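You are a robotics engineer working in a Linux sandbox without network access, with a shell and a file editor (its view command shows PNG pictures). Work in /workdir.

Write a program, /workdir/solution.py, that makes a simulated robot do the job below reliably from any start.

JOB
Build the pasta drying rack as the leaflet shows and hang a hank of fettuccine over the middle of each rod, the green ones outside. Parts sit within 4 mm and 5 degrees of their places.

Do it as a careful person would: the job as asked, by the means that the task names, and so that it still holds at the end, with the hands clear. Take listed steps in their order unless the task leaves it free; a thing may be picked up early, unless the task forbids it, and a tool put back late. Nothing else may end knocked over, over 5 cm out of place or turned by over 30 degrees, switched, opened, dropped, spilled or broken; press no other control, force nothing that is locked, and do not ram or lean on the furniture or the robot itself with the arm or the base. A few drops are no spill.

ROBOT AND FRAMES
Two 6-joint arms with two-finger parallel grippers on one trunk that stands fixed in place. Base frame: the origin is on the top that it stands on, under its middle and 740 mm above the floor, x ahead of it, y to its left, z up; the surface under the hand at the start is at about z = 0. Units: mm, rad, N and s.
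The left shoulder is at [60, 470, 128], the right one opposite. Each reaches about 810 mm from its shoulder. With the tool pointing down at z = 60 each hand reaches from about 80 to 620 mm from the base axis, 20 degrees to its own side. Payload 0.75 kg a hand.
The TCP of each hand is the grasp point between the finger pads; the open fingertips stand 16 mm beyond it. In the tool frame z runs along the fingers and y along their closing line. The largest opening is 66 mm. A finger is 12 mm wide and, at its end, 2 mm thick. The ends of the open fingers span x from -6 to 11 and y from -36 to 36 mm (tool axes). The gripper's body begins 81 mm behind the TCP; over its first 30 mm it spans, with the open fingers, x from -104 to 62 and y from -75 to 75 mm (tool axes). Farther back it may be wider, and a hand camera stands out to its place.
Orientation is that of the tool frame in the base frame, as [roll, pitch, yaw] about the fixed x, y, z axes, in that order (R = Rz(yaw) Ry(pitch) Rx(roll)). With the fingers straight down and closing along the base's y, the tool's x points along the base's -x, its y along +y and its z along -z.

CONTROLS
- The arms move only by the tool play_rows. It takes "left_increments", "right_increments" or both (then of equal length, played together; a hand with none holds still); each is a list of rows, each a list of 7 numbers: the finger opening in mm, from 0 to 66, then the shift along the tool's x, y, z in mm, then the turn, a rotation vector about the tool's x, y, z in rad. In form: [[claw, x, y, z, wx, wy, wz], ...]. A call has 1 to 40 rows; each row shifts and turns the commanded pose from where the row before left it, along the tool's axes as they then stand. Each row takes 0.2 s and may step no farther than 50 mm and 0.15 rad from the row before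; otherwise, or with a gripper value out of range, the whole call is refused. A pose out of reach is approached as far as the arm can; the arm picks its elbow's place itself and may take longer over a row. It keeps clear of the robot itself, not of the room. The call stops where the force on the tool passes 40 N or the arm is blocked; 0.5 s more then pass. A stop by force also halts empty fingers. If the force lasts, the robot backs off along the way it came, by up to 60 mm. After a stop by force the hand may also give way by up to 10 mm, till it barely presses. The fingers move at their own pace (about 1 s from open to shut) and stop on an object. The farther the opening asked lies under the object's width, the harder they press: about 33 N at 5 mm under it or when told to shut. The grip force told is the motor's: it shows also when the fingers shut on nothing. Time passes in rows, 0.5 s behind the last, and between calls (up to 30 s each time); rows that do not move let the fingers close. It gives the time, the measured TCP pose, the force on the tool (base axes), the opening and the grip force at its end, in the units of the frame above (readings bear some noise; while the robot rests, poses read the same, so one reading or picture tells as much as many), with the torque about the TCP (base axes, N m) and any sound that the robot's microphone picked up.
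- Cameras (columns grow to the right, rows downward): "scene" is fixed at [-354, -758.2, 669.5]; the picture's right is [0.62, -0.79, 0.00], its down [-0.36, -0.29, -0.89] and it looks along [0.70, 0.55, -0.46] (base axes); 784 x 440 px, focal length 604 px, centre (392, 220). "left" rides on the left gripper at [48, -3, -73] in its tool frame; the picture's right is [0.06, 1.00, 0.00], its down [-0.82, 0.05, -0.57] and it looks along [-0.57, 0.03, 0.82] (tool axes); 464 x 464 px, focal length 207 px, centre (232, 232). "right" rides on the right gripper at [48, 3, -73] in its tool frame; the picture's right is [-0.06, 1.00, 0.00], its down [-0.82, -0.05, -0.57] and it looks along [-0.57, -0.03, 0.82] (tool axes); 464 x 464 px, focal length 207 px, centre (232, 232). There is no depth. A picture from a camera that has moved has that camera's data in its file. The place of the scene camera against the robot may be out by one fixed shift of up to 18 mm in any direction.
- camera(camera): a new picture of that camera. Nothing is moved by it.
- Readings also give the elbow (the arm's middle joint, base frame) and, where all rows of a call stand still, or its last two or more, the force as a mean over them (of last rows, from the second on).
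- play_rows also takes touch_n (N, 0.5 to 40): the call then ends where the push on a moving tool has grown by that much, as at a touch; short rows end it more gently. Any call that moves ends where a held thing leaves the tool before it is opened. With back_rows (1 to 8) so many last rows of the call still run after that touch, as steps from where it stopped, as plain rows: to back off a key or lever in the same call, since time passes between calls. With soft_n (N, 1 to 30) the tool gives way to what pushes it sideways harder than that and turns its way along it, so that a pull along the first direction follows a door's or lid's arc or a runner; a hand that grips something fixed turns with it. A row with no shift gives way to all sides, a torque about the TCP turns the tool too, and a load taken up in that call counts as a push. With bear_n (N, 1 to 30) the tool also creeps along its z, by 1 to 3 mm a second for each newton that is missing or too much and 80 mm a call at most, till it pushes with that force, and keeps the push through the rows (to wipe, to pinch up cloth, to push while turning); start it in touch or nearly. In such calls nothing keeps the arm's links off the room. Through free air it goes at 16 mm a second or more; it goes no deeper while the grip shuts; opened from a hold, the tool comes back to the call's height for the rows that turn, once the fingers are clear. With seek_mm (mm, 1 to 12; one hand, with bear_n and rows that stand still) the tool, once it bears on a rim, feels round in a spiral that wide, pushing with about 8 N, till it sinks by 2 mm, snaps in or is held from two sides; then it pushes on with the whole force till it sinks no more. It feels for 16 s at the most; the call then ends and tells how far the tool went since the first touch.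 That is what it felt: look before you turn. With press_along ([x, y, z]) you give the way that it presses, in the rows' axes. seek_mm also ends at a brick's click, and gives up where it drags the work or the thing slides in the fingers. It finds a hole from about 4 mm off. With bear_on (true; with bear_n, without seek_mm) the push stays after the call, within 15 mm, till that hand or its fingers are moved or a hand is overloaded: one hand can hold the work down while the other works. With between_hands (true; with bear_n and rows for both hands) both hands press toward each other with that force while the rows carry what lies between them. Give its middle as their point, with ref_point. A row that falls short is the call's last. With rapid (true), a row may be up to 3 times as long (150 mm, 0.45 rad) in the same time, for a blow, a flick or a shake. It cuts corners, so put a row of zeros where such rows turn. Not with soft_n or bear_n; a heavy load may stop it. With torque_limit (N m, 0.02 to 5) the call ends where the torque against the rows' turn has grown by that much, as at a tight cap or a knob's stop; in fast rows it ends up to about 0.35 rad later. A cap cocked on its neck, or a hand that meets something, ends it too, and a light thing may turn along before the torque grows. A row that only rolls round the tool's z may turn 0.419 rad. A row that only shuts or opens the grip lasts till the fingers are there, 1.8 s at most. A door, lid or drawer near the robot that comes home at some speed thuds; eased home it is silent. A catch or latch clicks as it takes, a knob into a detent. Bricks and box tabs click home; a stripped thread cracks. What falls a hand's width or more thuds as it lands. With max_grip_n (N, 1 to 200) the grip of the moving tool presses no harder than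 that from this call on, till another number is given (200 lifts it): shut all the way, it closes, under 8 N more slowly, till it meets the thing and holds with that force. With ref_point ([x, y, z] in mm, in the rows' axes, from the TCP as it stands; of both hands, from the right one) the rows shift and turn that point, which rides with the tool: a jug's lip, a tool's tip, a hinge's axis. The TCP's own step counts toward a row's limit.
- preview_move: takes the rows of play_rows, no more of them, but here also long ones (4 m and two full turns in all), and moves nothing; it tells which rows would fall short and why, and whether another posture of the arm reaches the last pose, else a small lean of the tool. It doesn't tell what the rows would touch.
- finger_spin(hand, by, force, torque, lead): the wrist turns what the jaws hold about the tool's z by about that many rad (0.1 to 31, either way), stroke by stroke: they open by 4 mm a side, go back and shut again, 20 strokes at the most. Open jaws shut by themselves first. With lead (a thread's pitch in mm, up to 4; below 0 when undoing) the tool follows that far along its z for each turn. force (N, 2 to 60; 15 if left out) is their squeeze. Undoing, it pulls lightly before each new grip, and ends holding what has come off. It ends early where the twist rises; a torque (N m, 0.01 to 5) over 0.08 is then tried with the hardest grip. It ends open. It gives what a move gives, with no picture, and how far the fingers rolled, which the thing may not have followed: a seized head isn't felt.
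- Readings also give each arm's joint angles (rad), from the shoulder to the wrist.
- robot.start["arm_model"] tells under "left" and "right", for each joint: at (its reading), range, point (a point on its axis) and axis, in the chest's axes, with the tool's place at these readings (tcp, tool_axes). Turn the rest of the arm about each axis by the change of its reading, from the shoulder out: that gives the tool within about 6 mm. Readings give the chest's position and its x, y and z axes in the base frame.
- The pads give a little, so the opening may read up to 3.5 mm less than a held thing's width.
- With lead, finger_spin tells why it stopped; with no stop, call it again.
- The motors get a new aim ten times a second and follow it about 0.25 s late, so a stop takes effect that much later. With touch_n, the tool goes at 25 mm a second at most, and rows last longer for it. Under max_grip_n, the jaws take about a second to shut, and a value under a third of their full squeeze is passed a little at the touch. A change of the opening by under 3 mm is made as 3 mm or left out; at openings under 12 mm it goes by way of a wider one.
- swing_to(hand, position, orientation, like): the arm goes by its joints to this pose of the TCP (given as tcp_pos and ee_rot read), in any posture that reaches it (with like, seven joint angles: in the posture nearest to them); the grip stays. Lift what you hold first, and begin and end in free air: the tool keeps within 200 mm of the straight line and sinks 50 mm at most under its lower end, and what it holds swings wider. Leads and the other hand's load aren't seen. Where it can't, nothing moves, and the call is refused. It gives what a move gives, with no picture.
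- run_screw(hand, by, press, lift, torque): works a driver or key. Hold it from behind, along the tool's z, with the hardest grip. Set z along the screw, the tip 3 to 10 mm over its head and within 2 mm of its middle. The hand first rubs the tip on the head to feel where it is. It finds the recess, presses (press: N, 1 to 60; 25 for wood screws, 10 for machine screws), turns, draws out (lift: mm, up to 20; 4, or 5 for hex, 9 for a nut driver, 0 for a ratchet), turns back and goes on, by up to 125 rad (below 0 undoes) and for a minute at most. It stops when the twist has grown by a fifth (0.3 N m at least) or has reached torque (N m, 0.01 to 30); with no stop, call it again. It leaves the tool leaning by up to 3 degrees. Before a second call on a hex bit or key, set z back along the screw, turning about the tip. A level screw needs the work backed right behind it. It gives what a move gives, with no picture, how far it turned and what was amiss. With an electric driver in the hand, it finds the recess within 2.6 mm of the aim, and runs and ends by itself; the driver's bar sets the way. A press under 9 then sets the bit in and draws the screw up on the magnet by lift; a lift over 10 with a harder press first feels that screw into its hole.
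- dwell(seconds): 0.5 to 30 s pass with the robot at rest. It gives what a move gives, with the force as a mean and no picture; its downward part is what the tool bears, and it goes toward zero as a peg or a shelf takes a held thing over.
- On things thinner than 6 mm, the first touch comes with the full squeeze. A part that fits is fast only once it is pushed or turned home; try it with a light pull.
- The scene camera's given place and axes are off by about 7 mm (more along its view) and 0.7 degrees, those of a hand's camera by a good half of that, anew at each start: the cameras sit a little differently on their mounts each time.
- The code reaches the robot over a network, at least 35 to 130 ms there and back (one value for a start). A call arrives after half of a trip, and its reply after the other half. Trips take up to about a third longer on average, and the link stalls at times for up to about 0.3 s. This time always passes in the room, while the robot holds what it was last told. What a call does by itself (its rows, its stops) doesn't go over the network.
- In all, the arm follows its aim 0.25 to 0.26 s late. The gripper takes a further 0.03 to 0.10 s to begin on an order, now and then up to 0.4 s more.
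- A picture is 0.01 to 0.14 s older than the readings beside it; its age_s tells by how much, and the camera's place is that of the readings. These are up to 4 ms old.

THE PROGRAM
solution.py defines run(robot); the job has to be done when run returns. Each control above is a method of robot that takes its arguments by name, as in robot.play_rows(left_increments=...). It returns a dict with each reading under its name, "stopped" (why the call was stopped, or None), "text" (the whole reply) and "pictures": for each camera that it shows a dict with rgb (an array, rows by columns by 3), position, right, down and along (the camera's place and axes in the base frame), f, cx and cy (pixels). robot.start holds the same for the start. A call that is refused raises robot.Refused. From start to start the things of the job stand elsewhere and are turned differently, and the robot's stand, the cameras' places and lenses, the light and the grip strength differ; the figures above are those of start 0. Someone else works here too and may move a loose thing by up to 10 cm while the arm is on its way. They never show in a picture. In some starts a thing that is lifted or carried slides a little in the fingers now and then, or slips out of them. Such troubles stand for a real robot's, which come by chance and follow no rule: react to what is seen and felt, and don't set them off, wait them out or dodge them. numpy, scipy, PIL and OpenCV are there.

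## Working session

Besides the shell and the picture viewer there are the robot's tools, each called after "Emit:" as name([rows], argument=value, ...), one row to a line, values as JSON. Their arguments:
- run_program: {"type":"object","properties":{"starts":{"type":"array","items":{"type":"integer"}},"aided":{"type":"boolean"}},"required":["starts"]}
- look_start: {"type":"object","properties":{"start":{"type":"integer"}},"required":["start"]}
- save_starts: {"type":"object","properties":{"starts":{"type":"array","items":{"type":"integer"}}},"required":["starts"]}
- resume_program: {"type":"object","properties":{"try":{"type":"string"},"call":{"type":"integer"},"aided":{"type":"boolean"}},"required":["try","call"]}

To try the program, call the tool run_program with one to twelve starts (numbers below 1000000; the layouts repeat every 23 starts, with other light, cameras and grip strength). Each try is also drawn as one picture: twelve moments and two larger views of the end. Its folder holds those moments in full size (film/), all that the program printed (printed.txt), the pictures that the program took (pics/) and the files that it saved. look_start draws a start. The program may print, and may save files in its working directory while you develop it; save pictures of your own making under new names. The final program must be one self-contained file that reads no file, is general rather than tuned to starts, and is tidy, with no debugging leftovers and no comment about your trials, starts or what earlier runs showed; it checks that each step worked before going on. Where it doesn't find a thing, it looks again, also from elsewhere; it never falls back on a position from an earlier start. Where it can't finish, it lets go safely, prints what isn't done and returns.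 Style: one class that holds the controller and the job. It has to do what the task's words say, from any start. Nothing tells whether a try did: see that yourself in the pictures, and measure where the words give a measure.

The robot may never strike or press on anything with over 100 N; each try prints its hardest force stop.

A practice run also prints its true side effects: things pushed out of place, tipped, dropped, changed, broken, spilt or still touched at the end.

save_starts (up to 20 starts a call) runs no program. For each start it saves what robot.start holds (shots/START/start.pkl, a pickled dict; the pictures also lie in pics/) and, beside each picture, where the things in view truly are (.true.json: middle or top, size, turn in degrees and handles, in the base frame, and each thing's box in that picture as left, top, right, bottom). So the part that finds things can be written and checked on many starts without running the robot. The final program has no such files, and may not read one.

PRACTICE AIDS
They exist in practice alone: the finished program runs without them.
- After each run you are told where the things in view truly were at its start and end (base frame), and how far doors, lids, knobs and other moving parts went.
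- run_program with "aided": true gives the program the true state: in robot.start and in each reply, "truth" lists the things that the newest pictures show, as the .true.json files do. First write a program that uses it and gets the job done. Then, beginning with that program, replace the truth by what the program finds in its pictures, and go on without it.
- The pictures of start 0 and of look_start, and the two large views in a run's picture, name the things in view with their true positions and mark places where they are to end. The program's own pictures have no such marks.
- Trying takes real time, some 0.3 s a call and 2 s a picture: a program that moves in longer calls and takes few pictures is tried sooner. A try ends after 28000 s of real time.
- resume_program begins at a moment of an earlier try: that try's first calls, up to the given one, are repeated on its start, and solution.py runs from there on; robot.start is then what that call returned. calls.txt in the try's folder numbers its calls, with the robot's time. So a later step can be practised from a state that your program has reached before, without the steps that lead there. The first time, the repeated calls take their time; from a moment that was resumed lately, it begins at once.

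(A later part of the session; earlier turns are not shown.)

Emit:
run_program(starts=[41,42,43,44,45,61,47,51], aided=true)

```text
start 41: the program ran to its end; ended at 651 s after 455 calls; force stops 0; side effects: none; picture: runs/027_start41/film.png
truly, at the start (base frame, mm): drying rack base middle [333.0, -105.0, 12.0], turned 138.0 degrees; rack post middle [417.0, 215.0, 101.0], turned -90.0 degrees; notched arm middle [323.0, -316.0, 17.0], turned -92.0 degrees; rack post middle [417.0, 120.0, 101.0], turned -90.0 degrees; notched arm middle [320.0, -376.0, 17.0], turned -92.0 degrees; drying rod middle [230.0, 195.0, 22.0], turned -90.0 degrees; spinach fettuccine hank middle [228.0, -460.0, 59.0], turned -92.0 degrees; drying rod middle [273.0, 195.0, 22.0], turned -90.0 degrees; egg fettuccine hank middle [287.0, -463.0, 59.0], turned -92.0 degrees; drying rod middle [316.0, 195.0, 22.0], turned -90.0 degrees; egg fettuccine hank middle [407.0, -467.0, 59.0], turned -92.0 degrees; drying rod middle [359.0, 195.0, 22.0], turned -90.0 degrees; spinach fettuccine hank middle [347.0, -465.0, 59.0], turned -92.0 degrees; rod tray middle [325.0, 195.0, 11.0], turned -90.0 degrees; pasta tray middle [319.0, -404.0, 12.0], turned -92.0 degrees; leaflet middle [618.0, -414.0, 133.0], turned -90.0 degrees
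truly, at the end (base frame, mm): drying rack base middle [333.0, -106.0, 12.0], turned 138.0 degrees; rack post middle [263.0, -42.0, 101.0], turned -132.0 degrees; notched arm middle [403.0, -169.0, 182.0], turned -43.0 degrees; rack post middle [403.0, -170.0, 101.0], turned 137.0 degrees; notched arm middle [262.0, -42.0, 182.0], turned 138.0 degrees; drying rod middle [313.0, -128.0, 189.0], turned 138.0 degrees; spinach fettuccine hank middle [279.0, -165.0, 143.0], turned 138.0 degrees; drying rod middle [388.0, -47.0, 189.0], turned -42.0 degrees; egg fettuccine hank middle [352.0, -83.0, 143.0], turned 138.0 degrees; drying rod middle [353.0, -83.0, 189.0], turned 138.0 degrees; egg fettuccine hank middle [312.0, -127.0, 143.0], turned -42.0 degrees; drying rod middle [280.0, -165.0, 189.0], turned 138.0 degrees; spinach fettuccine hank middle [387.0, -45.0, 143.0], turned -42.0 degrees; pasta tray middle [319.0, -404.0, 12.0], turned -92.0 degrees; leaflet middle [618.0, -414.0, 133.0], turned -90.0 degrees; rod tray middle [325.0, 195.0, 11.0], turned -90.0 degrees
  !! 10 play_rows stopped in row 16 (left hand): the arm was blocked (upper arm on something outside); the commanded pose is now the measured one []
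10 Trouble: the left arm was stopped: stopped in row 16 (left hand): the arm was blocked (upper arm on something outside); the commanded pose is now the measured one
283 redo
The rack is built and the pasta hangs on it.
JUDGE ro0/0/0 ro2/0/0 ro1/0/0 ro1/0/0 ye1/0/0 ye2/0/0 ba1/1/0 ba1/0/0 po1/0/0 po1/1/0 gr1/0/0 gr2/0/1

start 42: the program ran to its end; ended at 608 s after 432 calls; force stops 0; side effects: none; picture: runs/027_start42/film.png
truly, at the start (base frame, mm): drying rack base middle [370.0, -98.0, 12.0], turned -98.0 degrees; rack post middle [417.0, 215.0, 101.0], turned -90.0 degrees; notched arm middle [325.0, -290.0, 17.0], turned -92.0 degrees; rack post middle [417.0, 120.0, 101.0], turned -90.0 degrees; notched arm middle [323.0, -350.0, 17.0], turned -92.0 degrees; drying rod middle [230.0, 195.0, 22.0], turned -90.0 degrees; spinach fettuccine hank middle [228.0, -434.0, 59.0], turned -92.0 degrees; drying rod middle [273.0, 195.0, 22.0], turned -90.0 degrees; egg fettuccine hank middle [289.0, -437.0, 59.0], turned -92.0 degrees; drying rod middle [316.0, 195.0, 22.0], turned -90.0 degrees; egg fettuccine hank middle [409.0, -442.0, 59.0], turned -92.0 degrees; drying rod middle [359.0, 195.0, 22.0], turned -90.0 degrees; spinach fettuccine hank middle [349.0, -439.0, 59.0], turned -92.0 degrees; pasta tray middle [322.0, -378.0, 12.0], turned -92.0 degrees; leaflet middle [615.0, -453.0, 133.0], turned -88.0 degrees; rod tray middle [325.0, 195.0, 11.0], turned -90.0 degrees
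truly, at the end (base frame, mm): drying rack base middle [370.0, -98.0, 12.0], turned -98.0 degrees; rack post middle [384.0, -4.0, 101.0], turned -97.0 degrees; notched arm middle [384.0, -4.0, 182.0], turned -98.0 degrees; rack post middle [357.0, -192.0, 101.0], turned -98.0 degrees; notched arm middle [357.0, -192.0, 182.0], turned 82.0 degrees; drying rod middle [341.0, -94.0, 189.0], turned -98.0 degrees; spinach fettuccine hank middle [449.0, -109.0, 143.0], turned 82.0 degrees; drying rod middle [291.0, -87.0, 189.0], turned 82.0 degrees; egg fettuccine hank middle [341.0, -94.0, 143.0], turned -98.0 degrees; drying rod middle [400.0, -102.0, 189.0], turned -98.0 degrees; egg fettuccine hank middle [400.0, -102.0, 143.0], turned -98.0 degrees; drying rod middle [449.0, -108.0, 189.0], turned 82.0 degrees; spinach fettuccine hank middle [291.0, -88.0, 143.0], turned -98.0 degrees; pasta tray middle [322.0, -378.0, 12.0], turned -92.0 degrees; rod tray middle [325.0, 195.0, 11.0], turned -90.0 degrees; leaflet middle [615.0, -453.0, 133.0], turned -88.0 degrees
The rack is built and the pasta hangs on it.
JUDGE ro1/0/0 ro0/0/0 ro0/0/0 ro1/0/0 ye1/0/0 ye0/0/0 ba1/0/0 ba0/0/0 po1/1/0 po0/0/0 gr0/0/0 gr1/0/0

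start 43: the program ran to its end; ended at 579 s after 415 calls; force stops 0; side effects: none; picture: runs/027_start43/film.png
truly, at the start (base frame, mm): drying rack base middle [293.0, -132.0, 12.0], turned 17.0 degrees; rack post middle [417.0, 165.0, 101.0], turned -90.0 degrees; notched arm middle [339.0, -337.0, 17.0], turned -94.0 degrees; rack post middle [417.0, 70.0, 101.0], turned -90.0 degrees; notched arm middle [335.0, -397.0, 17.0], turned -94.0 degrees; drying rod middle [230.0, 145.0, 22.0], turned -90.0 degrees; spinach fettuccine hank middle [239.0, -478.0, 59.0], turned -94.0 degrees; drying rod middle [273.0, 145.0, 22.0], turned -90.0 degrees; egg fettuccine hank middle [298.0, -483.0, 59.0], turned -94.0 degrees; drying rod middle [316.0, 145.0, 22.0], turned -90.0 degrees; egg fettuccine hank middle [418.0, -491.0, 59.0], turned -94.0 degrees; drying rod middle [359.0, 145.0, 22.0], turned -90.0 degrees; spinach fettuccine hank middle [358.0, -487.0, 59.0], turned -94.0 degrees; pasta tray middle [333.0, -425.0, 12.0], turned -94.0 degrees; leaflet middle [613.0, -468.0, 133.0], turned -89.0 degrees; rod tray middle [325.0, 145.0, 11.0], turned -90.0 degrees
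truly, at the end (base frame, mm): drying rack base middle [294.0, -131.0, 12.0], turned 17.0 degrees; rack post middle [385.0, -103.0, 101.0], turned -73.0 degrees; notched arm middle [385.0, -103.0, 182.0], turned 17.0 degrees; rack post middle [203.0, -159.0, 101.0], turned -73.0 degrees; notched arm middle [203.0, -158.0, 182.0], turned 17.0 degrees; drying rod middle [315.0, -208.0, 189.0], turned -163.0 degrees; spinach fettuccine hank middle [270.0, -55.0, 143.0], turned 17.0 degrees; drying rod middle [302.0, -160.0, 189.0], turned -163.0 degrees; egg fettuccine hank middle [302.0, -160.0, 143.0], turned 17.0 degrees; drying rod middle [270.0, -55.0, 189.0], turned 17.0 degrees; egg fettuccine hank middle [287.0, -102.0, 143.0], turned 17.0 degrees; drying rod middle [287.0, -102.0, 189.0], turned 17.0 degrees; spinach fettuccine hank middle [317.0, -208.0, 143.0], turned -163.0 degrees; pasta tray middle [333.0, -425.0, 12.0], turned -94.0 degrees; leaflet middle [613.0, -468.0, 133.0], turned -89.0 degrees; rod tray middle [325.0, 145.0, 11.0], turned -90.0 degrees
352 adjust
The rack is built and the pasta hangs on it.
JUDGE ro2/0/0 ro1/0/0 ro1/0/0 ro2/0/0 ye1/0/0 ye2/0/0 ba0/0/0 ba1/0/0 po0/0/0 po0/0/0 gr1/0/0 gr1/0/0

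start 44: the program ran to its end; ended at 556 s after 380 calls; force stops 0; side effects: none; picture: runs/027_start44/film.png
truly, at the start (base frame, mm): drying rack base middle [309.0, -86.0, 12.0], turned -1.0 degrees; rack post middle [420.0, 270.0, 101.0], turned -91.0 degrees; notched arm middle [334.0, -229.0, 17.0], turned -95.0 degrees; rack post middle [418.0, 175.0, 101.0], turned -91.0 degrees; notched arm middle [329.0, -289.0, 17.0], turned -95.0 degrees; drying rod middle [233.0, 253.0, 22.0], turned -91.0 degrees; spinach fettuccine hank middle [233.0, -370.0, 59.0], turned -95.0 degrees; drying rod middle [276.0, 253.0, 22.0], turned -91.0 degrees; egg fettuccine hank middle [292.0, -375.0, 59.0], turned -95.0 degrees; drying rod middle [319.0, 252.0, 22.0], turned -91.0 degrees; egg fettuccine hank middle [412.0, -384.0, 59.0], turned -95.0 degrees; drying rod middle [362.0, 251.0, 22.0], turned -91.0 degrees; spinach fettuccine hank middle [352.0, -379.0, 59.0], turned -95.0 degrees; rod tray middle [328.0, 251.0, 11.0], turned -91.0 degrees; pasta tray middle [327.0, -317.0, 12.0], turned -95.0 degrees; leaflet middle [610.0, -380.0, 133.0], turned -90.0 degrees
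truly, at the end (base frame, mm): drying rack base middle [309.0, -87.0, 12.0], turned -1.0 degrees; rack post middle [404.0, -89.0, 101.0], turned -91.0 degrees; notched arm middle [214.0, -85.0, 182.0], turned -1.0 degrees; rack post middle [215.0, -85.0, 101.0], turned -91.0 degrees; notched arm middle [404.0, -89.0, 182.0], turned -1.0 degrees; drying rod middle [307.0, -117.0, 189.0], turned 179.0 degrees; spinach fettuccine hank middle [307.0, -167.0, 143.0], turned 179.0 degrees; drying rod middle [311.0, -8.0, 189.0], turned 179.0 degrees; egg fettuccine hank middle [307.0, -117.0, 143.0], turned 179.0 degrees; drying rod middle [310.0, -58.0, 189.0], turned -1.0 degrees; egg fettuccine hank middle [310.0, -58.0, 143.0], turned -1.0 degrees; drying rod middle [308.0, -167.0, 189.0], turned -1.0 degrees; spinach fettuccine hank middle [311.0, -8.0, 143.0], turned 179.0 degrees; pasta tray middle [327.0, -317.0, 12.0], turned -95.0 degrees; rod tray middle [328.0, 251.0, 11.0], turned -91.0 degrees; leaflet middle [610.0, -380.0, 133.0], turned -90.0 degrees
The rack is built and the pasta hangs on it.
JUDGE ro1/0/0 ro1/0/0 ro1/0/0 ro0/0/0 ye1/0/0 ye1/0/0 ba0/0/0 ba0/0/0 po0/0/0 po1/0/0 gr1/0/0 gr1/0/0

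start 45: the program ran to its end; ended at 668 s after 447 calls; force stops 0; side effects: none; picture: runs/027_start45/film.png
truly, at the start (base frame, mm): drying rack base middle [249.0, -69.0, 12.0], turned -13.0 degrees; rack post middle [429.0, 272.0, 101.0], turned -88.0 degrees; notched arm middle [337.0, -261.0, 17.0], turned -95.0 degrees; rack post middle [433.0, 177.0, 101.0], turned -88.0 degrees; notched arm middle [331.0, -320.0, 17.0], turned -95.0 degrees; drying rod middle [243.0, 244.0, 22.0], turned -88.0 degrees; spinach fettuccine hank middle [233.0, -400.0, 59.0], turned -95.0 degrees; drying rod middle [286.0, 245.0, 22.0], turned -88.0 degrees; egg fettuccine hank middle [293.0, -405.0, 59.0], turned -95.0 degrees; drying rod middle [329.0, 247.0, 22.0], turned -88.0 degrees; egg fettuccine hank middle [413.0, -416.0, 59.0], turned -95.0 degrees; drying rod middle [372.0, 249.0, 22.0], turned -88.0 degrees; spinach fettuccine hank middle [353.0, -411.0, 59.0], turned -95.0 degrees; pasta tray middle [329.0, -348.0, 12.0], turned -95.0 degrees; rod tray middle [338.0, 248.0, 11.0], turned -88.0 degrees; leaflet middle [613.0, -373.0, 133.0], turned -91.0 degrees
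truly, at the end (base frame, mm): drying rack base middle [249.0, -69.0, 12.0], turned -13.0 degrees; rack post middle [342.0, -90.0, 101.0], turned -103.0 degrees; notched arm middle [341.0, -90.0, 182.0], turned -13.0 degrees; rack post middle [156.0, -47.0, 101.0], turned 167.0 degrees; notched arm middle [156.0, -47.0, 182.0], turned 167.0 degrees; drying rod middle [254.0, -39.0, 189.0], turned 167.0 degrees; spinach fettuccine hank middle [266.0, 9.0, 143.0], turned 167.0 degrees; drying rod middle [242.0, -98.0, 189.0], turned -13.0 degrees; egg fettuccine hank middle [255.0, -40.0, 143.0], turned 167.0 degrees; drying rod middle [266.0, 10.0, 189.0], turned 167.0 degrees; egg fettuccine hank middle [241.0, -98.0, 143.0], turned 167.0 degrees; drying rod middle [232.0, -147.0, 189.0], turned 167.0 degrees; spinach fettuccine hank middle [232.0, -147.0, 143.0], turned 167.0 degrees; pasta tray middle [329.0, -348.0, 12.0], turned -95.0 degrees; rod tray middle [338.0, 248.0, 11.0], turned -88.0 degrees; leaflet middle [613.0, -373.0, 133.0], turned -91.0 degrees
The rack is built and the pasta hangs on it.
JUDGE ro2/0/0 ro0/0/0 ro1/0/0 ro1/0/0 ye1/0/0 ye1/0/0 ba1/0/0 ba1/0/0 po1/0/0 po1/0/0 gr1/0/0 gr1/0/0

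start 61: the program ran to its end; ended at 613 s after 431 calls; force stops 0; side effects: none; picture: runs/027_start61/film.png
truly, at the start (base frame, mm): drying rack base middle [253.0, -43.0, 12.0], turned -96.0 degrees; rack post middle [422.0, 266.0, 101.0], turned -91.0 degrees; notched arm middle [326.0, -237.0, 17.0], turned -90.0 degrees; rack post middle [421.0, 171.0, 101.0], turned -91.0 degrees; notched arm middle [326.0, -297.0, 17.0], turned -90.0 degrees; drying rod middle [235.0, 249.0, 22.0], turned -91.0 degrees; spinach fettuccine hank middle [236.0, -385.0, 59.0], turned -90.0 degrees; drying rod middle [278.0, 248.0, 22.0], turned -91.0 degrees; egg fettuccine hank middle [296.0, -385.0, 59.0], turned -90.0 degrees; drying rod middle [321.0, 248.0, 22.0], turned -91.0 degrees; egg fettuccine hank middle [416.0, -385.0, 59.0], turned -90.0 degrees; drying rod middle [364.0, 247.0, 22.0], turned -91.0 degrees; spinach fettuccine hank middle [356.0, -385.0, 59.0], turned -90.0 degrees; pasta tray middle [326.0, -325.0, 12.0], turned -90.0 degrees; rod tray middle [330.0, 248.0, 11.0], turned -91.0 degrees; leaflet middle [614.0, -429.0, 133.0], turned -88.0 degrees
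truly, at the end (base frame, mm): drying rack base middle [253.0, -43.0, 12.0], turned -96.0 degrees; notched arm middle [243.0, -137.0, 182.0], turned 83.0 degrees; rack post middle [264.0, 51.0, 101.0], turned -97.0 degrees; notched arm middle [264.0, 51.0, 182.0], turned 84.0 degrees; drying rod middle [333.0, -54.0, 189.0], turned 84.0 degrees; drying rod middle [174.0, -36.0, 189.0], turned 83.0 degrees; egg fettuccine hank middle [224.0, -40.0, 143.0], turned -96.0 degrees; drying rod middle [283.0, -46.0, 189.0], turned 83.0 degrees; egg fettuccine hank middle [283.0, -46.0, 143.0], turned -97.0 degrees; drying rod middle [224.0, -39.0, 189.0], turned 84.0 degrees; spinach fettuccine hank middle [174.0, -34.0, 143.0], turned -97.0 degrees; pasta tray middle [326.0, -325.0, 12.0], turned -90.0 degrees; rod tray middle [330.0, 248.0, 11.0], turned -91.0 degrees; leaflet middle [614.0, -429.0, 133.0], turned -88.0 degrees
401 adjust
The rack is built and the pasta hangs on it.
JUDGE ro3/0/0 ro1/1/0 ro0/1/0 ro1/0/0 ye1/0/0 ye0/1/1 ba0/1/0 ba1/0/0 po1/1/0 po1/1/0 gr2/0/0 gr1/1/0

start 47: the program ran to its end; ended at 596 s after 429 calls; force stops 0; side effects: none; picture: runs/027_start47/film.png
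truly, at the start (base frame, mm): drying rack base middle [291.0, -3.0, 12.0], turned 173.0 degrees; rack post middle [417.0, 265.0, 101.0], turned -90.0 degrees; notched arm middle [323.0, -228.0, 17.0], turned -88.0 degrees; rack post middle [417.0, 170.0, 101.0], turned -90.0 degrees; notched arm middle [325.0, -288.0, 17.0], turned -88.0 degrees; drying rod middle [212.0, 241.0, 20.0], turned -101.0 degrees; spinach fettuccine hank middle [238.0, -379.0, 59.0], turned -88.0 degrees; drying rod middle [273.0, 245.0, 22.0], turned -90.0 degrees; egg fettuccine hank middle [298.0, -377.0, 59.0], turned -88.0 degrees; drying rod middle [316.0, 245.0, 22.0], turned -90.0 degrees; egg fettuccine hank middle [418.0, -373.0, 59.0], turned -88.0 degrees; drying rod middle [359.0, 245.0, 22.0], turned -90.0 degrees; spinach fettuccine hank middle [358.0, -375.0, 59.0], turned -88.0 degrees; rod tray middle [325.0, 245.0, 11.0], turned -90.0 degrees; pasta tray middle [326.0, -316.0, 12.0], turned -88.0 degrees; leaflet middle [612.0, -410.0, 133.0], turned -92.0 degrees
truly, at the end (base frame, mm): drying rack base middle [291.0, -3.0, 12.0], turned 173.0 degrees; rack post middle [385.0, -15.0, 101.0], turned -97.0 degrees; notched arm middle [197.0, 9.0, 182.0], turned 173.0 degrees; rack post middle [197.0, 9.0, 101.0], turned 173.0 degrees; notched arm middle [385.0, -15.0, 182.0], turned -7.0 degrees; drying rod middle [297.0, 26.0, 189.0], turned -7.0 degrees; spinach fettuccine hank middle [281.0, -83.0, 143.0], turned -7.0 degrees; drying rod middle [289.0, -33.0, 189.0], turned 173.0 degrees; egg fettuccine hank middle [296.0, 26.0, 143.0], turned -7.0 degrees; drying rod middle [303.0, 77.0, 189.0], turned -7.0 degrees; egg fettuccine hank middle [288.0, -33.0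, 143.0], turned -7.0 degrees; drying rod middle [281.0, -83.0, 189.0], turned -7.0 degrees; spinach fettuccine hank middle [303.0, 77.0, 143.0], turned -7.0 degrees; pasta tray middle [326.0, -316.0, 12.0], turned -88.0 degrees; rod tray middle [325.0, 245.0, 11.0], turned -90.0 degrees; leaflet middle [612.0, -410.0, 133.0], turned -92.0 degrees
The rack is built and the pasta hangs on it.
JUDGE ro2/0/0 ro2/0/0 ro2/0/0 ro1/0/0 ye2/0/0 ye1/0/0 ba1/0/0 ba1/0/0 po1/0/0 po1/0/0 gr1/0/0 gr2/0/0

start 51: the program ran to its end; ended at 613 s after 440 calls; force stops 0; side effects: none; picture: runs/027_start51/film.png
truly, at the start (base frame, mm): drying rack base middle [306.0, -7.0, 12.0], turned 10.0 degrees; rack post middle [417.0, 265.0, 101.0], turned -90.0 degrees; notched arm middle [323.0, -232.0, 17.0], turned -87.0 degrees; rack post middle [417.0, 170.0, 101.0], turned -90.0 degrees; notched arm middle [326.0, -292.0, 17.0], turned -87.0 degrees; drying rod middle [230.0, 245.0, 22.0], turned -90.0 degrees; spinach fettuccine hank middle [240.0, -384.0, 59.0], turned -87.0 degrees; drying rod middle [273.0, 245.0, 22.0], turned -90.0 degrees; egg fettuccine hank middle [300.0, -381.0, 59.0], turned -87.0 degrees; drying rod middle [316.0, 245.0, 22.0], turned -90.0 degrees; egg fettuccine hank middle [420.0, -375.0, 59.0], turned -87.0 degrees; drying rod middle [359.0, 245.0, 22.0], turned -90.0 degrees; spinach fettuccine hank middle [360.0, -378.0, 59.0], turned -87.0 degrees; rod tray middle [325.0, 245.0, 11.0], turned -90.0 degrees; pasta tray middle [327.0, -320.0, 12.0], turned -87.0 degrees; leaflet middle [610.0, -383.0, 133.0], turned -88.0 degrees
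truly, at the end (base frame, mm): drying rack base middle [306.0, -7.0, 12.0], turned 10.0 degrees; rack post middle [400.0, 10.0, 101.0], turned -80.0 degrees; notched arm middle [212.0, -23.0, 182.0], turned -171.0 degrees; rack post middle [212.0, -23.0, 101.0], turned -81.0 degrees; notched arm middle [400.0, 10.0, 182.0], turned 10.0 degrees; drying rod middle [301.0, 23.0, 189.0], turned 10.0 degrees; spinach fettuccine hank middle [323.0, -84.0, 143.0], turned 10.0 degrees; drying rod middle [311.0, -36.0, 189.0], turned 10.0 degrees; egg fettuccine hank middle [311.0, -36.0, 143.0], turned 10.0 degrees; drying rod middle [321.0, -85.0, 189.0], turned 10.0 degrees; egg fettuccine hank middle [301.0, 23.0, 143.0], turned -170.0 degrees; drying rod middle [294.0, 73.0, 189.0], turned -170.0 degrees; spinach fettuccine hank middle [292.0, 72.0, 143.0], turned 10.0 degrees; pasta tray middle [327.0, -320.0, 12.0], turned -87.0 degrees; rod tray middle [325.0, 245.0, 11.0], turned -90.0 degrees; leaflet middle [610.0, -383.0, 133.0], turned -88.0 degrees
The rack is built and the pasta hangs on it.
JUDGE ro1/0/0 ro1/0/0 ro1/0/0 ro2/0/0 ye1/0/0 ye1/0/0 ba1/1/0 ba1/0/0 po1/0/0 po1/1/0 gr4/0/0 gr0/0/0
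```

```bash
cd /workdir && ls && wc -l src/*.py rack.py dev.py && cat solution.py && cat build.sh && ls runs | tail -30
```

```text
__pycache__
build.sh
cal0.pkl
cal0.py
cal1.pkl
cal1.py
cal2.py
col.pkl
col.py
col2.py
crop.py
dev.py
dev_021.py
e1.py
e2.py
e3.py
e4.py
ed.py
exp_full021.py
exp_job.py
exp_post.py
fing.pkl
fing.py
fr.py
fr2.py
hk.py
kin.py
kin0.py
lay.py
lay2.py
mo.py
mont.py
mv.py
mv2.py
mv3.py
o1.txt
o2.txt
p1.txt
p2.txt
pics
plan0.py
rack.py
reach.py
replay.py
rf.py
runs
shape.py
shots
sim0.py
sl.py
snap.py
solution.py
src
src_021
st.py
start0
summ.py
t.py
t2.py
v
vis0.py
   247 src/a_geom.py
   220 src/b_arm.py
   160 src/c_vision.py
   216 src/c_xsearch.py
   476 src/d_core.py
   149 src/e_find.py
   188 src/f_plan.py
   330 src/g_job.py
  1986 rack.py
   128 dev.py
  4100 total
import sys;sys.path.insert(0,'/workdir')
from dev import *
def run(robot): guarded(Dev(robot),full)
cd /workdir && cat src/*.py > rack.py; python3 -c "import rack"
023_start4
023_start7
023_start9
024_start23
024_start24
024_start25
024_start26
024_start27
024_start28
025_start29
025_start30
025_start32
025_start33
025_start34
025_start35
026_start31
026_start36
026_start37
026_start38
026_start39
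026_start40
026_start58
027_start41
027_start42
027_start43
027_start44
027_start45
027_start47
027_start51
027_start61
```

```bash
cd /workdir && cat src/a_geom.py src/b_arm.py
```

```text
"""Builds the pasta drying rack and hangs the fettuccine on it.

The hand cameras do all the measuring: edge models of the parts are fitted to each
picture, and one Kalman filter holds the parts' poses together with the errors of the
arms and of the camera mounts. Units are mm and rad; poses are 4 x 4 matrices, and small
motions are twists (shift, turn).
"""
from itertools import islice, product
from types import SimpleNamespace as Record

import cv2
import numpy as np
from scipy.spatial.transform import Rotation

X, Y, Z = np.eye(3)
DEG = np.pi / 180
norm = np.linalg.norm


# ---------------------------------------------------------------- rigid motions

def rot_x(a):
    c, s = np.cos(a), np.sin(a)
    return np.array([[1, 0, 0], [0, c, -s], [0, s, c]])


def rot_y(a):
    c, s = np.cos(a), np.sin(a)
    return np.array([[c, 0, s], [0, 1, 0], [-s, 0, c]])


def rot_z(a):
    c, s = np.cos(a), np.sin(a)
    return np.array([[c, -s, 0], [s, c, 0], [0, 0, 1]])


def pose(R=np.eye(3), p=(0, 0, 0)):
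    T = np.eye(4)
    T[:3, :3], T[:3, 3] = R, p
    return T


def shift(p):
    return pose(p=p)


def inverse(T):
    return pose(T[:3, :3].T, -T[:3, :3].T @ T[:3, 3])


def apply(T, points):
    return points @ T[:3, :3].T + T[:3, 3]


def motion(twist):
    return pose(Rotation.from_rotvec(twist[3:]).as_matrix(), twist[:3])


def twist_between(A, B):
    D = inverse(A) @ B
    return np.r_[D[:3, 3], Rotation.from_matrix(D[:3, :3]).as_rotvec()]


def adjoint(T):
    R = T[:3, :3]
    return np.block([[R, np.cross(T[:3, 3], R.T).T], [np.zeros((3, 3)), R]])


def unit(v):
    return v / np.maximum(norm(v, axis=-1, keepdims=True), 1e-9)


def level_pose(p, along):
    """The pose at p whose x runs along the given way and whose y is level."""
    x = unit(along)
    y = unit(np.cross(Z, x))
    return pose(np.c_[x, y, np.cross(x, y)], p)


def tilt_of(T):
    return np.arccos(np.clip(T[2, 2], -1, 1))


def spread(T, level, height, tilt, yaw):
    """Covariance, in the axes of pose T, of deviations given in the base's axes."""
    R = np.kron(np.eye(2), T[:3, :3])
    return R.T @ np.diag(np.square([level, level, height, tilt * DEG, tilt * DEG, yaw * DEG])) @ R


# ---------------------------------------------------------------- part models

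def box(x, y, z):
    return np.sort(np.array([x, y, z], float), axis=1).T


def creases(boxes):
    """The edges of a union of axis-parallel boxes."""
    grid = [np.unique(boxes[:, :, a]) for a in range(3)]
    cells = np.stack(np.meshgrid(*[(g[1:] + g[:-1]) / 2 for g in grid], indexing="ij"), -1)[..., None, :]
    full = np.pad(((cells > boxes[:, 0]) & (cells < boxes[:, 1])).all(-1).any(-1), 1).astype(int)
    edges = []
    for a in range(3):
        b, c = (a + 1) % 3, (a + 2) % 3
        f = full.transpose(a, b, c)
        crease = (f[:, 1:, 1:] + f[:, 1:, :-1] + f[:, :-1, 1:] + f[:, :-1, :-1]) % 2
        change = np.diff(crease, axis=0)
        for j, k in zip(*np.nonzero(crease.any(0))):
            for ends in zip(np.flatnonzero(change[:, j, k] > 0), np.flatnonzero(change[:, j, k] < 0)):
                edge = np.zeros((2, 3))
                edge[:, a], edge[:, b], edge[:, c] = grid[a][list(ends)], grid[b][j], grid[c][k]
                edges.append(edge)
    return np.array(edges)


def prism(profile, x0, x1, caps=(-X, X), smooth=True):
    """Edges of a (y, z) profile drawn out along x, as (ends, face normals, smooth)."""
    step = np.diff(profile, axis=0)
    normals = unit(np.c_[np.zeros(len(step)), step[:, 1], -step[:, 0]])
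    edges = []
    for i, normal in enumerate(normals):
        if i or np.allclose(profile[0], profile[-1]):
            edges.append(([[x0, *profile[i]], [x1, *profile[i]]], [normals[i - 1], normal], smooth))
        for x, face in zip((x0, x1), caps):
            edges.append(([[x, *profile[i]], [x, *profile[i + 1]]], [normal, face], False))
    return edges


def circle(radius, start=0.0, end=360.0, sides=16):
    angles = np.linspace(start, end, sides + 1) * DEG
    return radius * np.c_[np.cos(angles), np.sin(angles)]


def model(boxes, edges=None, convex=True):
    """A shape: boxes that fill it, and the edges that a camera may see of it."""
    boxes = np.array(boxes)
    if edges is None:
        edges, convex = [(edge, [Z, -Z], False) for edge in creases(boxes)], False
    ends, normals, smooth = (np.array(column) for column in zip(*edges))
    return Record(boxes=boxes, ends=ends.astype(float), normals=normals, smooth=smooth, convex=convex,
                  radius=norm(np.abs(boxes).max((0, 1))), girth=np.median(np.ptp(boxes, axis=(0, 1))))


POST_X = 95.0
NOTCH_Y = (-80.0, -30.0, 30.0, 80.0)
HANK_ARCH = 46.0


def base_model(hole=11.3):
    z, y = (-12, 12), (-hole, hole)
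    boxes = [box((-POST_X + hole, POST_X - hole), (-75, 75), z), box((-125, 125), (-75, 75), (-12, -8))]
    for s in (1, -1):
        boxes += [box((-125, 125), (s * hole, s * 75), z), box((s * (POST_X + hole), s * 125), (-75, 75), z)]
    return model(boxes)


def square(half, z):
    """The rim of a square hole in a level face."""
    return [([(out + along) * half + Z * z, (out - along) * half + Z * z], [Z * np.sign(z)] * 2, False)
            for out, along in ((X, Y), (-X, Y), (Y, X), (-Y, X))]


def post_model(tenon=6.9, shoulder=69.0, half=10.95):
    return model([box((-half, half), (-half, half), (-97, shoulder)), box((-tenon, tenon), (-tenon, tenon), (60, 97))])


def bar_model(hole=7.35, notch=6.35, depth=11.9, lip=2.1, flare=2.0, inner=30.1, outer=80.3, side=11.9, low=-12.6, end=98.0):
    floor, top = 13 - depth, []
    boxes = [box((-side, side), (s * hole, s * end), (low, floor)) for s in (1, -1)]
    boxes += [box((s * hole, s * side), (-hole, hole), (low, 13)) for s in (1, -1)]
    for y in (outer, inner, -inner, -outer):
        wall = np.array([(notch + flare, 13), (notch, 13 - lip), (notch, floor)])
        top += [*(wall + [y, 0]), *(wall[::-1] * [-1, 1] + [y, 0])]
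    for s in (1, -1):
        for inset, z in ((notch, 13 - lip), (notch + flare, 13)):
            spans = (hole, inner - inset), (inner + inset, outer - inset), (outer + inset, end)
            boxes += [box((-side, side), (s * y0, s * y1), (floor, z)) for y0, y1 in spans]
    profile = np.array([(end, low), (end, 13), *top, (-end, 13), (-end, low), (end, low)])
    edges = prism(profile, -side, side, smooth=False) + square(hole, 13) + square(hole, low)
    return model(boxes, edges, convex=False)


def rod_model(shaft=6.0, neck=111.0, knob=9.0, end=118.8):
    edges = prism(circle(shaft, sides=32), -neck, neck, caps=())
    boxes = [box((-neck, neck), (-6, 6), (-6, 6))]
    for s in (1, -1):
        edges += prism(circle(knob, sides=12), s * neck, s * end, caps=(0 * X, s * X))
        boxes.append(box((s * neck, s * 121), (-9, 9), (-9, 9)))
    return model(boxes, edges)


def hank_model(bend=9.1, half=24.7):
    leg = np.array([(13.0, -49), (9.6, 17)])
    profile = np.vstack([leg, circle(bend, 4, 176, 6) + [0, 55 - bend], leg[::-1] * [-1, 1]])
    boxes = [box((-25, 25), (-w, w), z) for w, z in ((10, (10, 55)), (12, (-25, 10)), (14, (-55, -25)))]
    return model(boxes, prism(profile, -half, half))


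def tray_model(length, width, top, fittings, rim=9.0, foot=2.5, corner=16.0):
    """A tray is fitted by its outline alone: the rim's far sides and the foot's near ones."""
    x, y = length / 2, width / 2
    edges = []
    for out, along, reach, span in ((X, Y, x, y), (-X, Y, x, y), (Y, X, y, x), (-Y, X, y, x)):
        side = np.outer((-1, 1), along * (span - corner))
        face = unit(out * rim - Z * foot)
        edges.append((side + out * reach + Z * (rim - top / 2), [face, Z], True))
        edges.append((side + out * (reach - foot) - Z * top / 2, [face, -Z], True))
    boxes = [box((-x, x), (-y, y), (0, 4))] + fittings
    for s in (1, -1):
        boxes += [box((s * (x - 6), s * x), (-y, y), (0, rim)), box((-x, x), (s * (y - 6), s * y), (0, rim))]
    return model(np.array(boxes) - Z * top / 2, edges)


ROD_TRAY_FITTINGS = ([box((x - 5, x + 5), (-115, 54), (4, 16)) for x in (-95, 95)]
                     + [box((x - 17, x + 17), (75, 109), (4, 22)) for x in (-20, 75)])
PASTA_TRAY_FITTINGS = [box((42, 78), (y - 9, y + 9), (4, 24)) for y in (-90, -30, 30, 90)]
MODELS = {"base": base_model(), "post": post_model(), "bar": bar_model(), "rod": rod_model(),
          "yellow hank": hank_model(), "green hank": hank_model(),
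          "rod tray": tray_model(270, 250, 22, ROD_TRAY_FITTINGS),
          "pasta tray": tray_model(250, 250, 24, PASTA_TRAY_FITTINGS),
          "leaflet": model([box((-210, 210), (-0.5, 0.5), (-153, 153))])}
MODEL_ERRORS = {"yellow hank": (0.5, 0.006), "green hank": (0.5, 0.006), "rod tray": (1.5, 0.012),
                "pasta tray": (1.5, 0.012), "leaflet": (4.0, 0.03)}

# The places that a tray's fittings have for the parts, in the tray's axes.
KITS = {"rod tray": [("rod", (0, y, 11)) for y in (-95, -52, -9, 34)] + [("post", (x, 92, 90)) for x in (-20, 75)],
        "pasta tray": [("bar", (x, 0, 5)) for x in (-88, -28)] + [("green hank", (60, y, 47)) for y in (-90, 30)]
                      + [("yellow hank", (60, y, 47)) for y in (-30, 90)]}


def fence(x, y, height):
    """A solid that keeps the arms out of a part of the room."""
    return np.array([box(x, y, (-100, height))]), np.eye(4)


def hidden(boxes, eye, points):
    """Which of the points one of the boxes hides from the eye."""
    ray = points - eye
    ray = np.where(np.abs(ray) < 1e-9, 1e-9, ray)[:, None]
    t0, t1 = (boxes[:, 0] + 0.05 - eye) / ray, (boxes[:, 1] - 0.05 - eye) / ray
    enter, leave = np.minimum(t0, t1).max(-1), np.maximum(t0, t1).min(-1)
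    return ((enter < leave) & (leave > 0) & (enter < 1)).any(1)


def distance(boxes, points):
    """Signed distance of each point from the nearest of the boxes."""
    d = np.maximum(boxes[:, 0] - points[:, None], points[:, None] - boxes[:, 1])
    return (norm(np.maximum(d, 0), axis=-1) + np.minimum(d.max(-1), 0)).min(1)


# ---------------------------------------------------------------- the arms

UPPER_ARM = np.array([59.55, 0, 300])
FOREARM, HAND = 300.0, 199.72
JOINT_AXES = (Z, Y, Y, Z, Y, Z)
JOINT_TURNS = (rot_z, rot_y, rot_y, rot_z, rot_y, rot_z)
JOINT_LOW = np.array([-1.29, -1.5, 0.45, -2.9, 0.3, -2.9])
JOINT_HIGH = np.array([1.29, 1.17, 2.85, 2.9, 2.0, 2.9])


def chain(shoulder, q):
    """The tool's pose, the joints' axes and places, and the links' orientations."""
    R, p = np.eye(3), shoulder
    axes, places, links = [], [], []
    for turn, axis, angle, link in zip(JOINT_TURNS, JOINT_AXES, q, (0 * Z, UPPER_ARM, 0 * Z, FOREARM * Z, 0 * Z, HAND * Z)):
        axes.append(R @ axis)
        places.append(p)
        R = R @ turn(angle)
        p = p + R @ link
        links.append(R)
    return pose(R, p), np.array(axes), np.array(places), links


def forward(shoulder, q):
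    return chain(shoulder, q)[0]


def joint_twists(shoulder, q):
    _, axes, places, _ = chain(shoulder, q)
    return np.vstack([np.cross(places, axes).T, axes.T])


def tool_twists(shoulder, q):
    return adjoint(inverse(forward(shoulder, q))) @ joint_twists(shoulder, q)


def gravity_torques(shoulder, q):
    """Roughly the torque (N m) that the arm's own weight puts on each joint."""
    T, axes, places, _ = chain(shoulder, q)
    weights = ((2, 8.0, (places[1] + places[2]) / 2), (4, 9.0, (places[2] + places[4]) / 2),
               (6, 8.0, (places[4] + T[:3, 3]) / 2))
    return sum((np.arange(6) < joints) * -force * np.cross(axes, at - places)[:, 2]
               for joints, force, at in weights) / 1000


def solve(shoulder, T, overrun=0.0):
    """Joint angles (elbow up, wrist bent down) for a tool pose, or None if out of reach.
    A joint that would pass its end by less than `overrun` stays at that end."""
    wrist = T[:3, 3] - HAND * T[:3, 2] - shoulder
    upper, lean = norm(UPPER_ARM), np.arctan2(UPPER_ARM[0], UPPER_ARM[2])
    cosine = (wrist @ wrist - upper ** 2 - FOREARM ** 2) / (2 * upper * FOREARM)
    if abs(cosine) > 1:
        return None
    bend, waist = np.arccos(cosine), np.arctan2(wrist[1], wrist[0])
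    lift = (np.arctan2(norm(wrist[:2]), wrist[2]) - lean
            - np.arctan2(FOREARM * np.sin(bend), upper + FOREARM * cosine))
    W = (rot_z(waist) @ rot_y(lift + bend + lean)).T @ T[:3, :3]
    q = np.array([waist, lift, bend + lean, np.arctan2(W[1, 2], W[0, 2]),
                  np.arccos(np.clip(W[2, 2], -1, 1)), np.arctan2(W[2, 1], -W[2, 0])])
    within = np.clip(q, JOINT_LOW, JOINT_HIGH)
    return within if np.abs(q - within).max() <= overrun else None


def strain(q):
    """Zero in an easy posture; grows near full stretch, a straight wrist and the joints' ends."""
    room = np.minimum(q - JOINT_LOW, JOINT_HIGH - q) / [0.1, 0.2, 0.45, 0.5, 0.55, 0.4]
    return np.square(np.maximum(1 - room, 0)).sum()


def beads(a, b, radius, end_radius=None):
    """Balls (x, y, z, radius) strung from a to b."""
    a, b = np.r_[a, radius], np.r_[b, end_radius or radius]
    return np.linspace(a, b, int(norm(b[:3] - a[:3]) / (0.55 * (a[3] + b[3]))) + 2)


def finger_balls():
    rows = []
    for z, x0, x1, gap, radius in ((14.7, -3.5, 5, 0, 1.3), (11, -4, 5, 0.4, 1.8), (6, -5, 5, 0.9, 2.7),
                                   (0, -6, 5, 1.5, 3.8), (-8, -7.5, 6, 2.3, 5.4), (-18, -9, 7.5, 3.3, 7.4),
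                                   (-31, -11, 11, 4.6, 10), (-47, -15, 17, 6, 12), (-66, -10, 11, 7, 12)):
        rows.append(beads((x0, gap + radius, z), (x1, gap + radius, z), radius))
    return np.vstack(rows)


FINGER_BALLS = finger_balls()
BODY_BALLS = np.vstack([beads((x, -63, -90), (x, 63, -90), 13) for x in (-5, 8)]
                       + [beads((25, 0, -86), (51, 0, -83), 8, 13)]
                       + [beads((-40, y, -122), (-86, y, -120), 21) for y in (-8, 8)]
                       + [beads((0, y, -125), (0, y, -200), 30) for y in (-8, 8)])
TRUNK_BALLS = beads((0, 0, 10), (-25, 0, 170), 62, 45)


def gripper_balls(opening):
    finger = FINGER_BALLS + [0, opening / 2, 0, 0]
    return np.vstack([finger, finger * [1, -1, 1, 1], BODY_BALLS])


def moved(T, balls):
    return np.c_[apply(T, balls[:, :3]), balls[:, 3]]


def link_balls(shoulder, q):
    _, _, places, links = chain(shoulder, q)
    knee = shoulder + links[1][:, 2] * UPPER_ARM[2]
    return np.vstack([beads(shoulder, knee, 38), beads(knee, places[2], 48), beads(places[2], places[4], 40)])


def foot_balls(shoulder):
    plate = [[*(shoulder[:2] + at), 0, 25] for at in circle(85.0, sides=20)]
    return np.vstack([beads(shoulder * [1, 1, 0.2], shoulder, 68, 60), plate])


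def part_balls(shape):
    """Small balls along the edges of a shape's boxes, for the clearance of a carried part."""
    corners = [np.meshgrid(*[np.linspace(lo + 1, hi - 1, int((hi - lo) / 11) + 2) for lo, hi in b.T]) for b in shape.boxes]
    points = np.vstack([np.stack(c, -1).reshape(-1, 3) for c in corners])
    points = points[np.unique(np.rint(points / 7), axis=0, return_index=True)[1]]
    return np.c_[points, np.ones(len(points))]


def gap_between(balls, others):
    d = np.square(balls[:, :3]).sum(1)[:, None] + np.square(others[:, :3]).sum(1) - 2 * balls[:, :3] @ others[:, :3].T
    return (np.sqrt(np.maximum(d, 0)) - balls[:, 3:] - others[:, 3]).min()


def gap_to_solids(balls, solids, far=60.0):
    """The least gap between the balls and the (boxes, pose) solids, up to `far`."""
    gap = far
    for boxes, T in solids:
        local = (balls[:, :3] - T[:3, 3]) @ T[:3, :3]
        outside = np.maximum(boxes[:, 0].min(0) - local, local - boxes[:, 1].max(0)).max(1) - balls[:, 3]
        near = outside < gap
        if near.any():
            gap = min(gap, (distance(boxes, local[near]) - balls[near, 3]).min())
    return gap


# ---------------------------------------------------------------- grasps

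def grasp(point, turn, lean, flip, width, spare, cost, depth=8.0, roll=0.0, drop=0.0):
    """A grasp in the part's axes. The tool comes from above, turned about the part's z and
    leaning about its closing line; `point` lies `depth` beyond the TCP, between the fingertips."""
    R = rot_x(roll * DEG) @ rot_z(turn * DEG) @ rot_y((180 - lean) * DEG) @ rot_z(flip * np.pi)
    return Record(tool=pose(R, point) @ shift(-depth * Z), width=width, opening=min(width + spare, 66.0),
                  depth=depth, cost=cost, drop=drop, least=1.0)


def list_grasps(kind):
    ways = [(lean, flip) for lean in (0, 15, 30, 45, 60, 75, 90) for flip in (0, 1)]
    found = []
    if kind == "post":
        for lean, flip in ways:
            for z in {0: (55,), 15: (55,), 30: (45, 30), 45: (30, 5), 60: (20, -15), 75: (10, -20), 90: (10, -20)}[lean]:
                found += [grasp(z * Z, turn, lean, flip, 22, 20, abs(lean - 45) / 60 + 0.3 * flip + z / 100, 7)
                          for turn in (0, 90, 180, 270)]
            found += [grasp(10 * Z, turn, lean, flip, 22, 14, 2.5 + 0.3 * flip, 11) for turn in (0, 90, 180, 270) if lean > 30]
    elif kind == "bar":
        for lean, flip in ways[:10]:
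            found += [grasp(3 * Z, turn, lean, flip, 24, 16, lean / 60 + 0.3 * flip) for turn in (90, 270)]
            found += [grasp(10 * Z, turn, lean, flip, 47, 7, 0.8 + lean / 60 + 0.3 * flip, 10) for turn in (0, 180)]
    elif kind == "rod":
        for lean, flip in ways[:10]:
            found += [grasp(0 * Z, turn, lean, flip, 12, 16, (lean + abs(roll)) / 60 + 0.3 * flip, 6, roll)
                      for turn in (0, 180) for roll in (-30, -15, 0, 15, 30)]
            found += [grasp(0 * Z, turn, lean, flip, 12, 12, 2.5 + lean / 60 + 0.3 * flip, 11) for turn in (0, 180)]
    else:
        for lean, flip in ways:
            found += [grasp(z * Z, turn, lean, flip, 22, 14, abs(lean - 15) / 90 + 0.3 * flip + (z - 30) / 15)
                      for turn in (0, 180) for z in (30, 40)]
            found += [grasp(51 * Z, turn, lean, flip, 50, 16, 5 + lean / 90 + 0.3 * flip, 10, drop=9.5)
                      for turn in (90, 270)]
    return found


def twins(kind):
    """The turns that map a part onto itself."""
    turns = [rot_z(a * DEG) for a in range(0, 360, {"post": 90, "pasta tray": 90, "leaflet": 360}.get(kind, 180))]
    if kind == "rod":
        turns = [R @ rot_x(a * DEG) for R in turns for a in range(-60, 61, 15)]
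    return [pose(R) for R in turns]


def turn_between(kind, A, B):
    """The angle between two poses of a part; a rod's roll does not count."""
    return np.arccos(min(abs(A[:3, 0] @ B[:3, 0]), 1)) if kind == "rod" else norm(twist_between(A, B)[3:])


def is_clear(kind, grip):
    """Whether the open hand can reach that grasp without touching the part itself."""
    return all(gap_to_solids(moved(grip.tool @ shift(-back * Z), gripper_balls(grip.opening)),
                             [(MODELS[kind].boxes, np.eye(4))]) > 1 for back in (0, 20))


GRASPS = {kind: [grip for grip in list_grasps(kind) if is_clear(kind, grip)]
          for kind in ("post", "bar", "rod", "yellow hank", "green hank")}
BACK_OFF, LIFT = 50.0, 40.0


def fitting(tips, pivot, depth, rise, play, end, slack, grip=200, swings=((0, 0),)):
    """How a part goes into its seat. It is clear of it at height `rise`; its `tips` enter at `depth`, if
    within `play` of the opening; it is let go at height `end`, and may then shift and turn about its `pivot`
    by `slack` (mm and degrees). A hank may come in swung about its rod, by so many degrees at first and at last."""
    return Record(tips=np.array(tips, float), pivot=pivot * Z, depth=depth, rise=rise, play=play, end=end,
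                  slack=np.diag(np.square(np.multiply(slack, [1, 1, 1, DEG, DEG, DEG]))), grip=grip, swings=np.array(swings) * DEG)


HANK_SWINGS = [(0, 0)] + [(s * first, s * last) for s in (1, -1) for first, last in ((18, 0), (35, 0), (35, 10))]
HANK_FIT = fitting([-55 * Z], HANK_ARCH, 108, 120, 3.0, 1.5, (2.2, 2.0, 1.0, 1.5, 0.6, 1.5), 5, HANK_SWINGS)
FITS = {"post": fitting([-97 * Z], -97, 20, 48, 0.5, -2.5, (0.3, 0.3, 0.3, 1.0, 0.8, 1)),
        "bar": fitting([-13 * Z], -13, 28, 52, 0.8, -2.5, (2.0, 2.6, 0.6, 1.5, 1.2, 1.8)),
        "rod": fitting([95 * X, -95 * X], 0, 12, 36, 1.6, 0, (2.0, 2.4, 1.5, 1, 1, 1)),
        "yellow hank": HANK_FIT, "green hank": HANK_FIT}


def over(kind, seated, height, swing):
    """A part's pose on its way in, at that height over its seated pose."""
    angle = np.interp(height, (5, FITS[kind].rise), swing[::-1])
    return seated @ pose(rot_x(angle), HANK_ARCH * Z) @ shift((height - HANK_ARCH) * Z)
```

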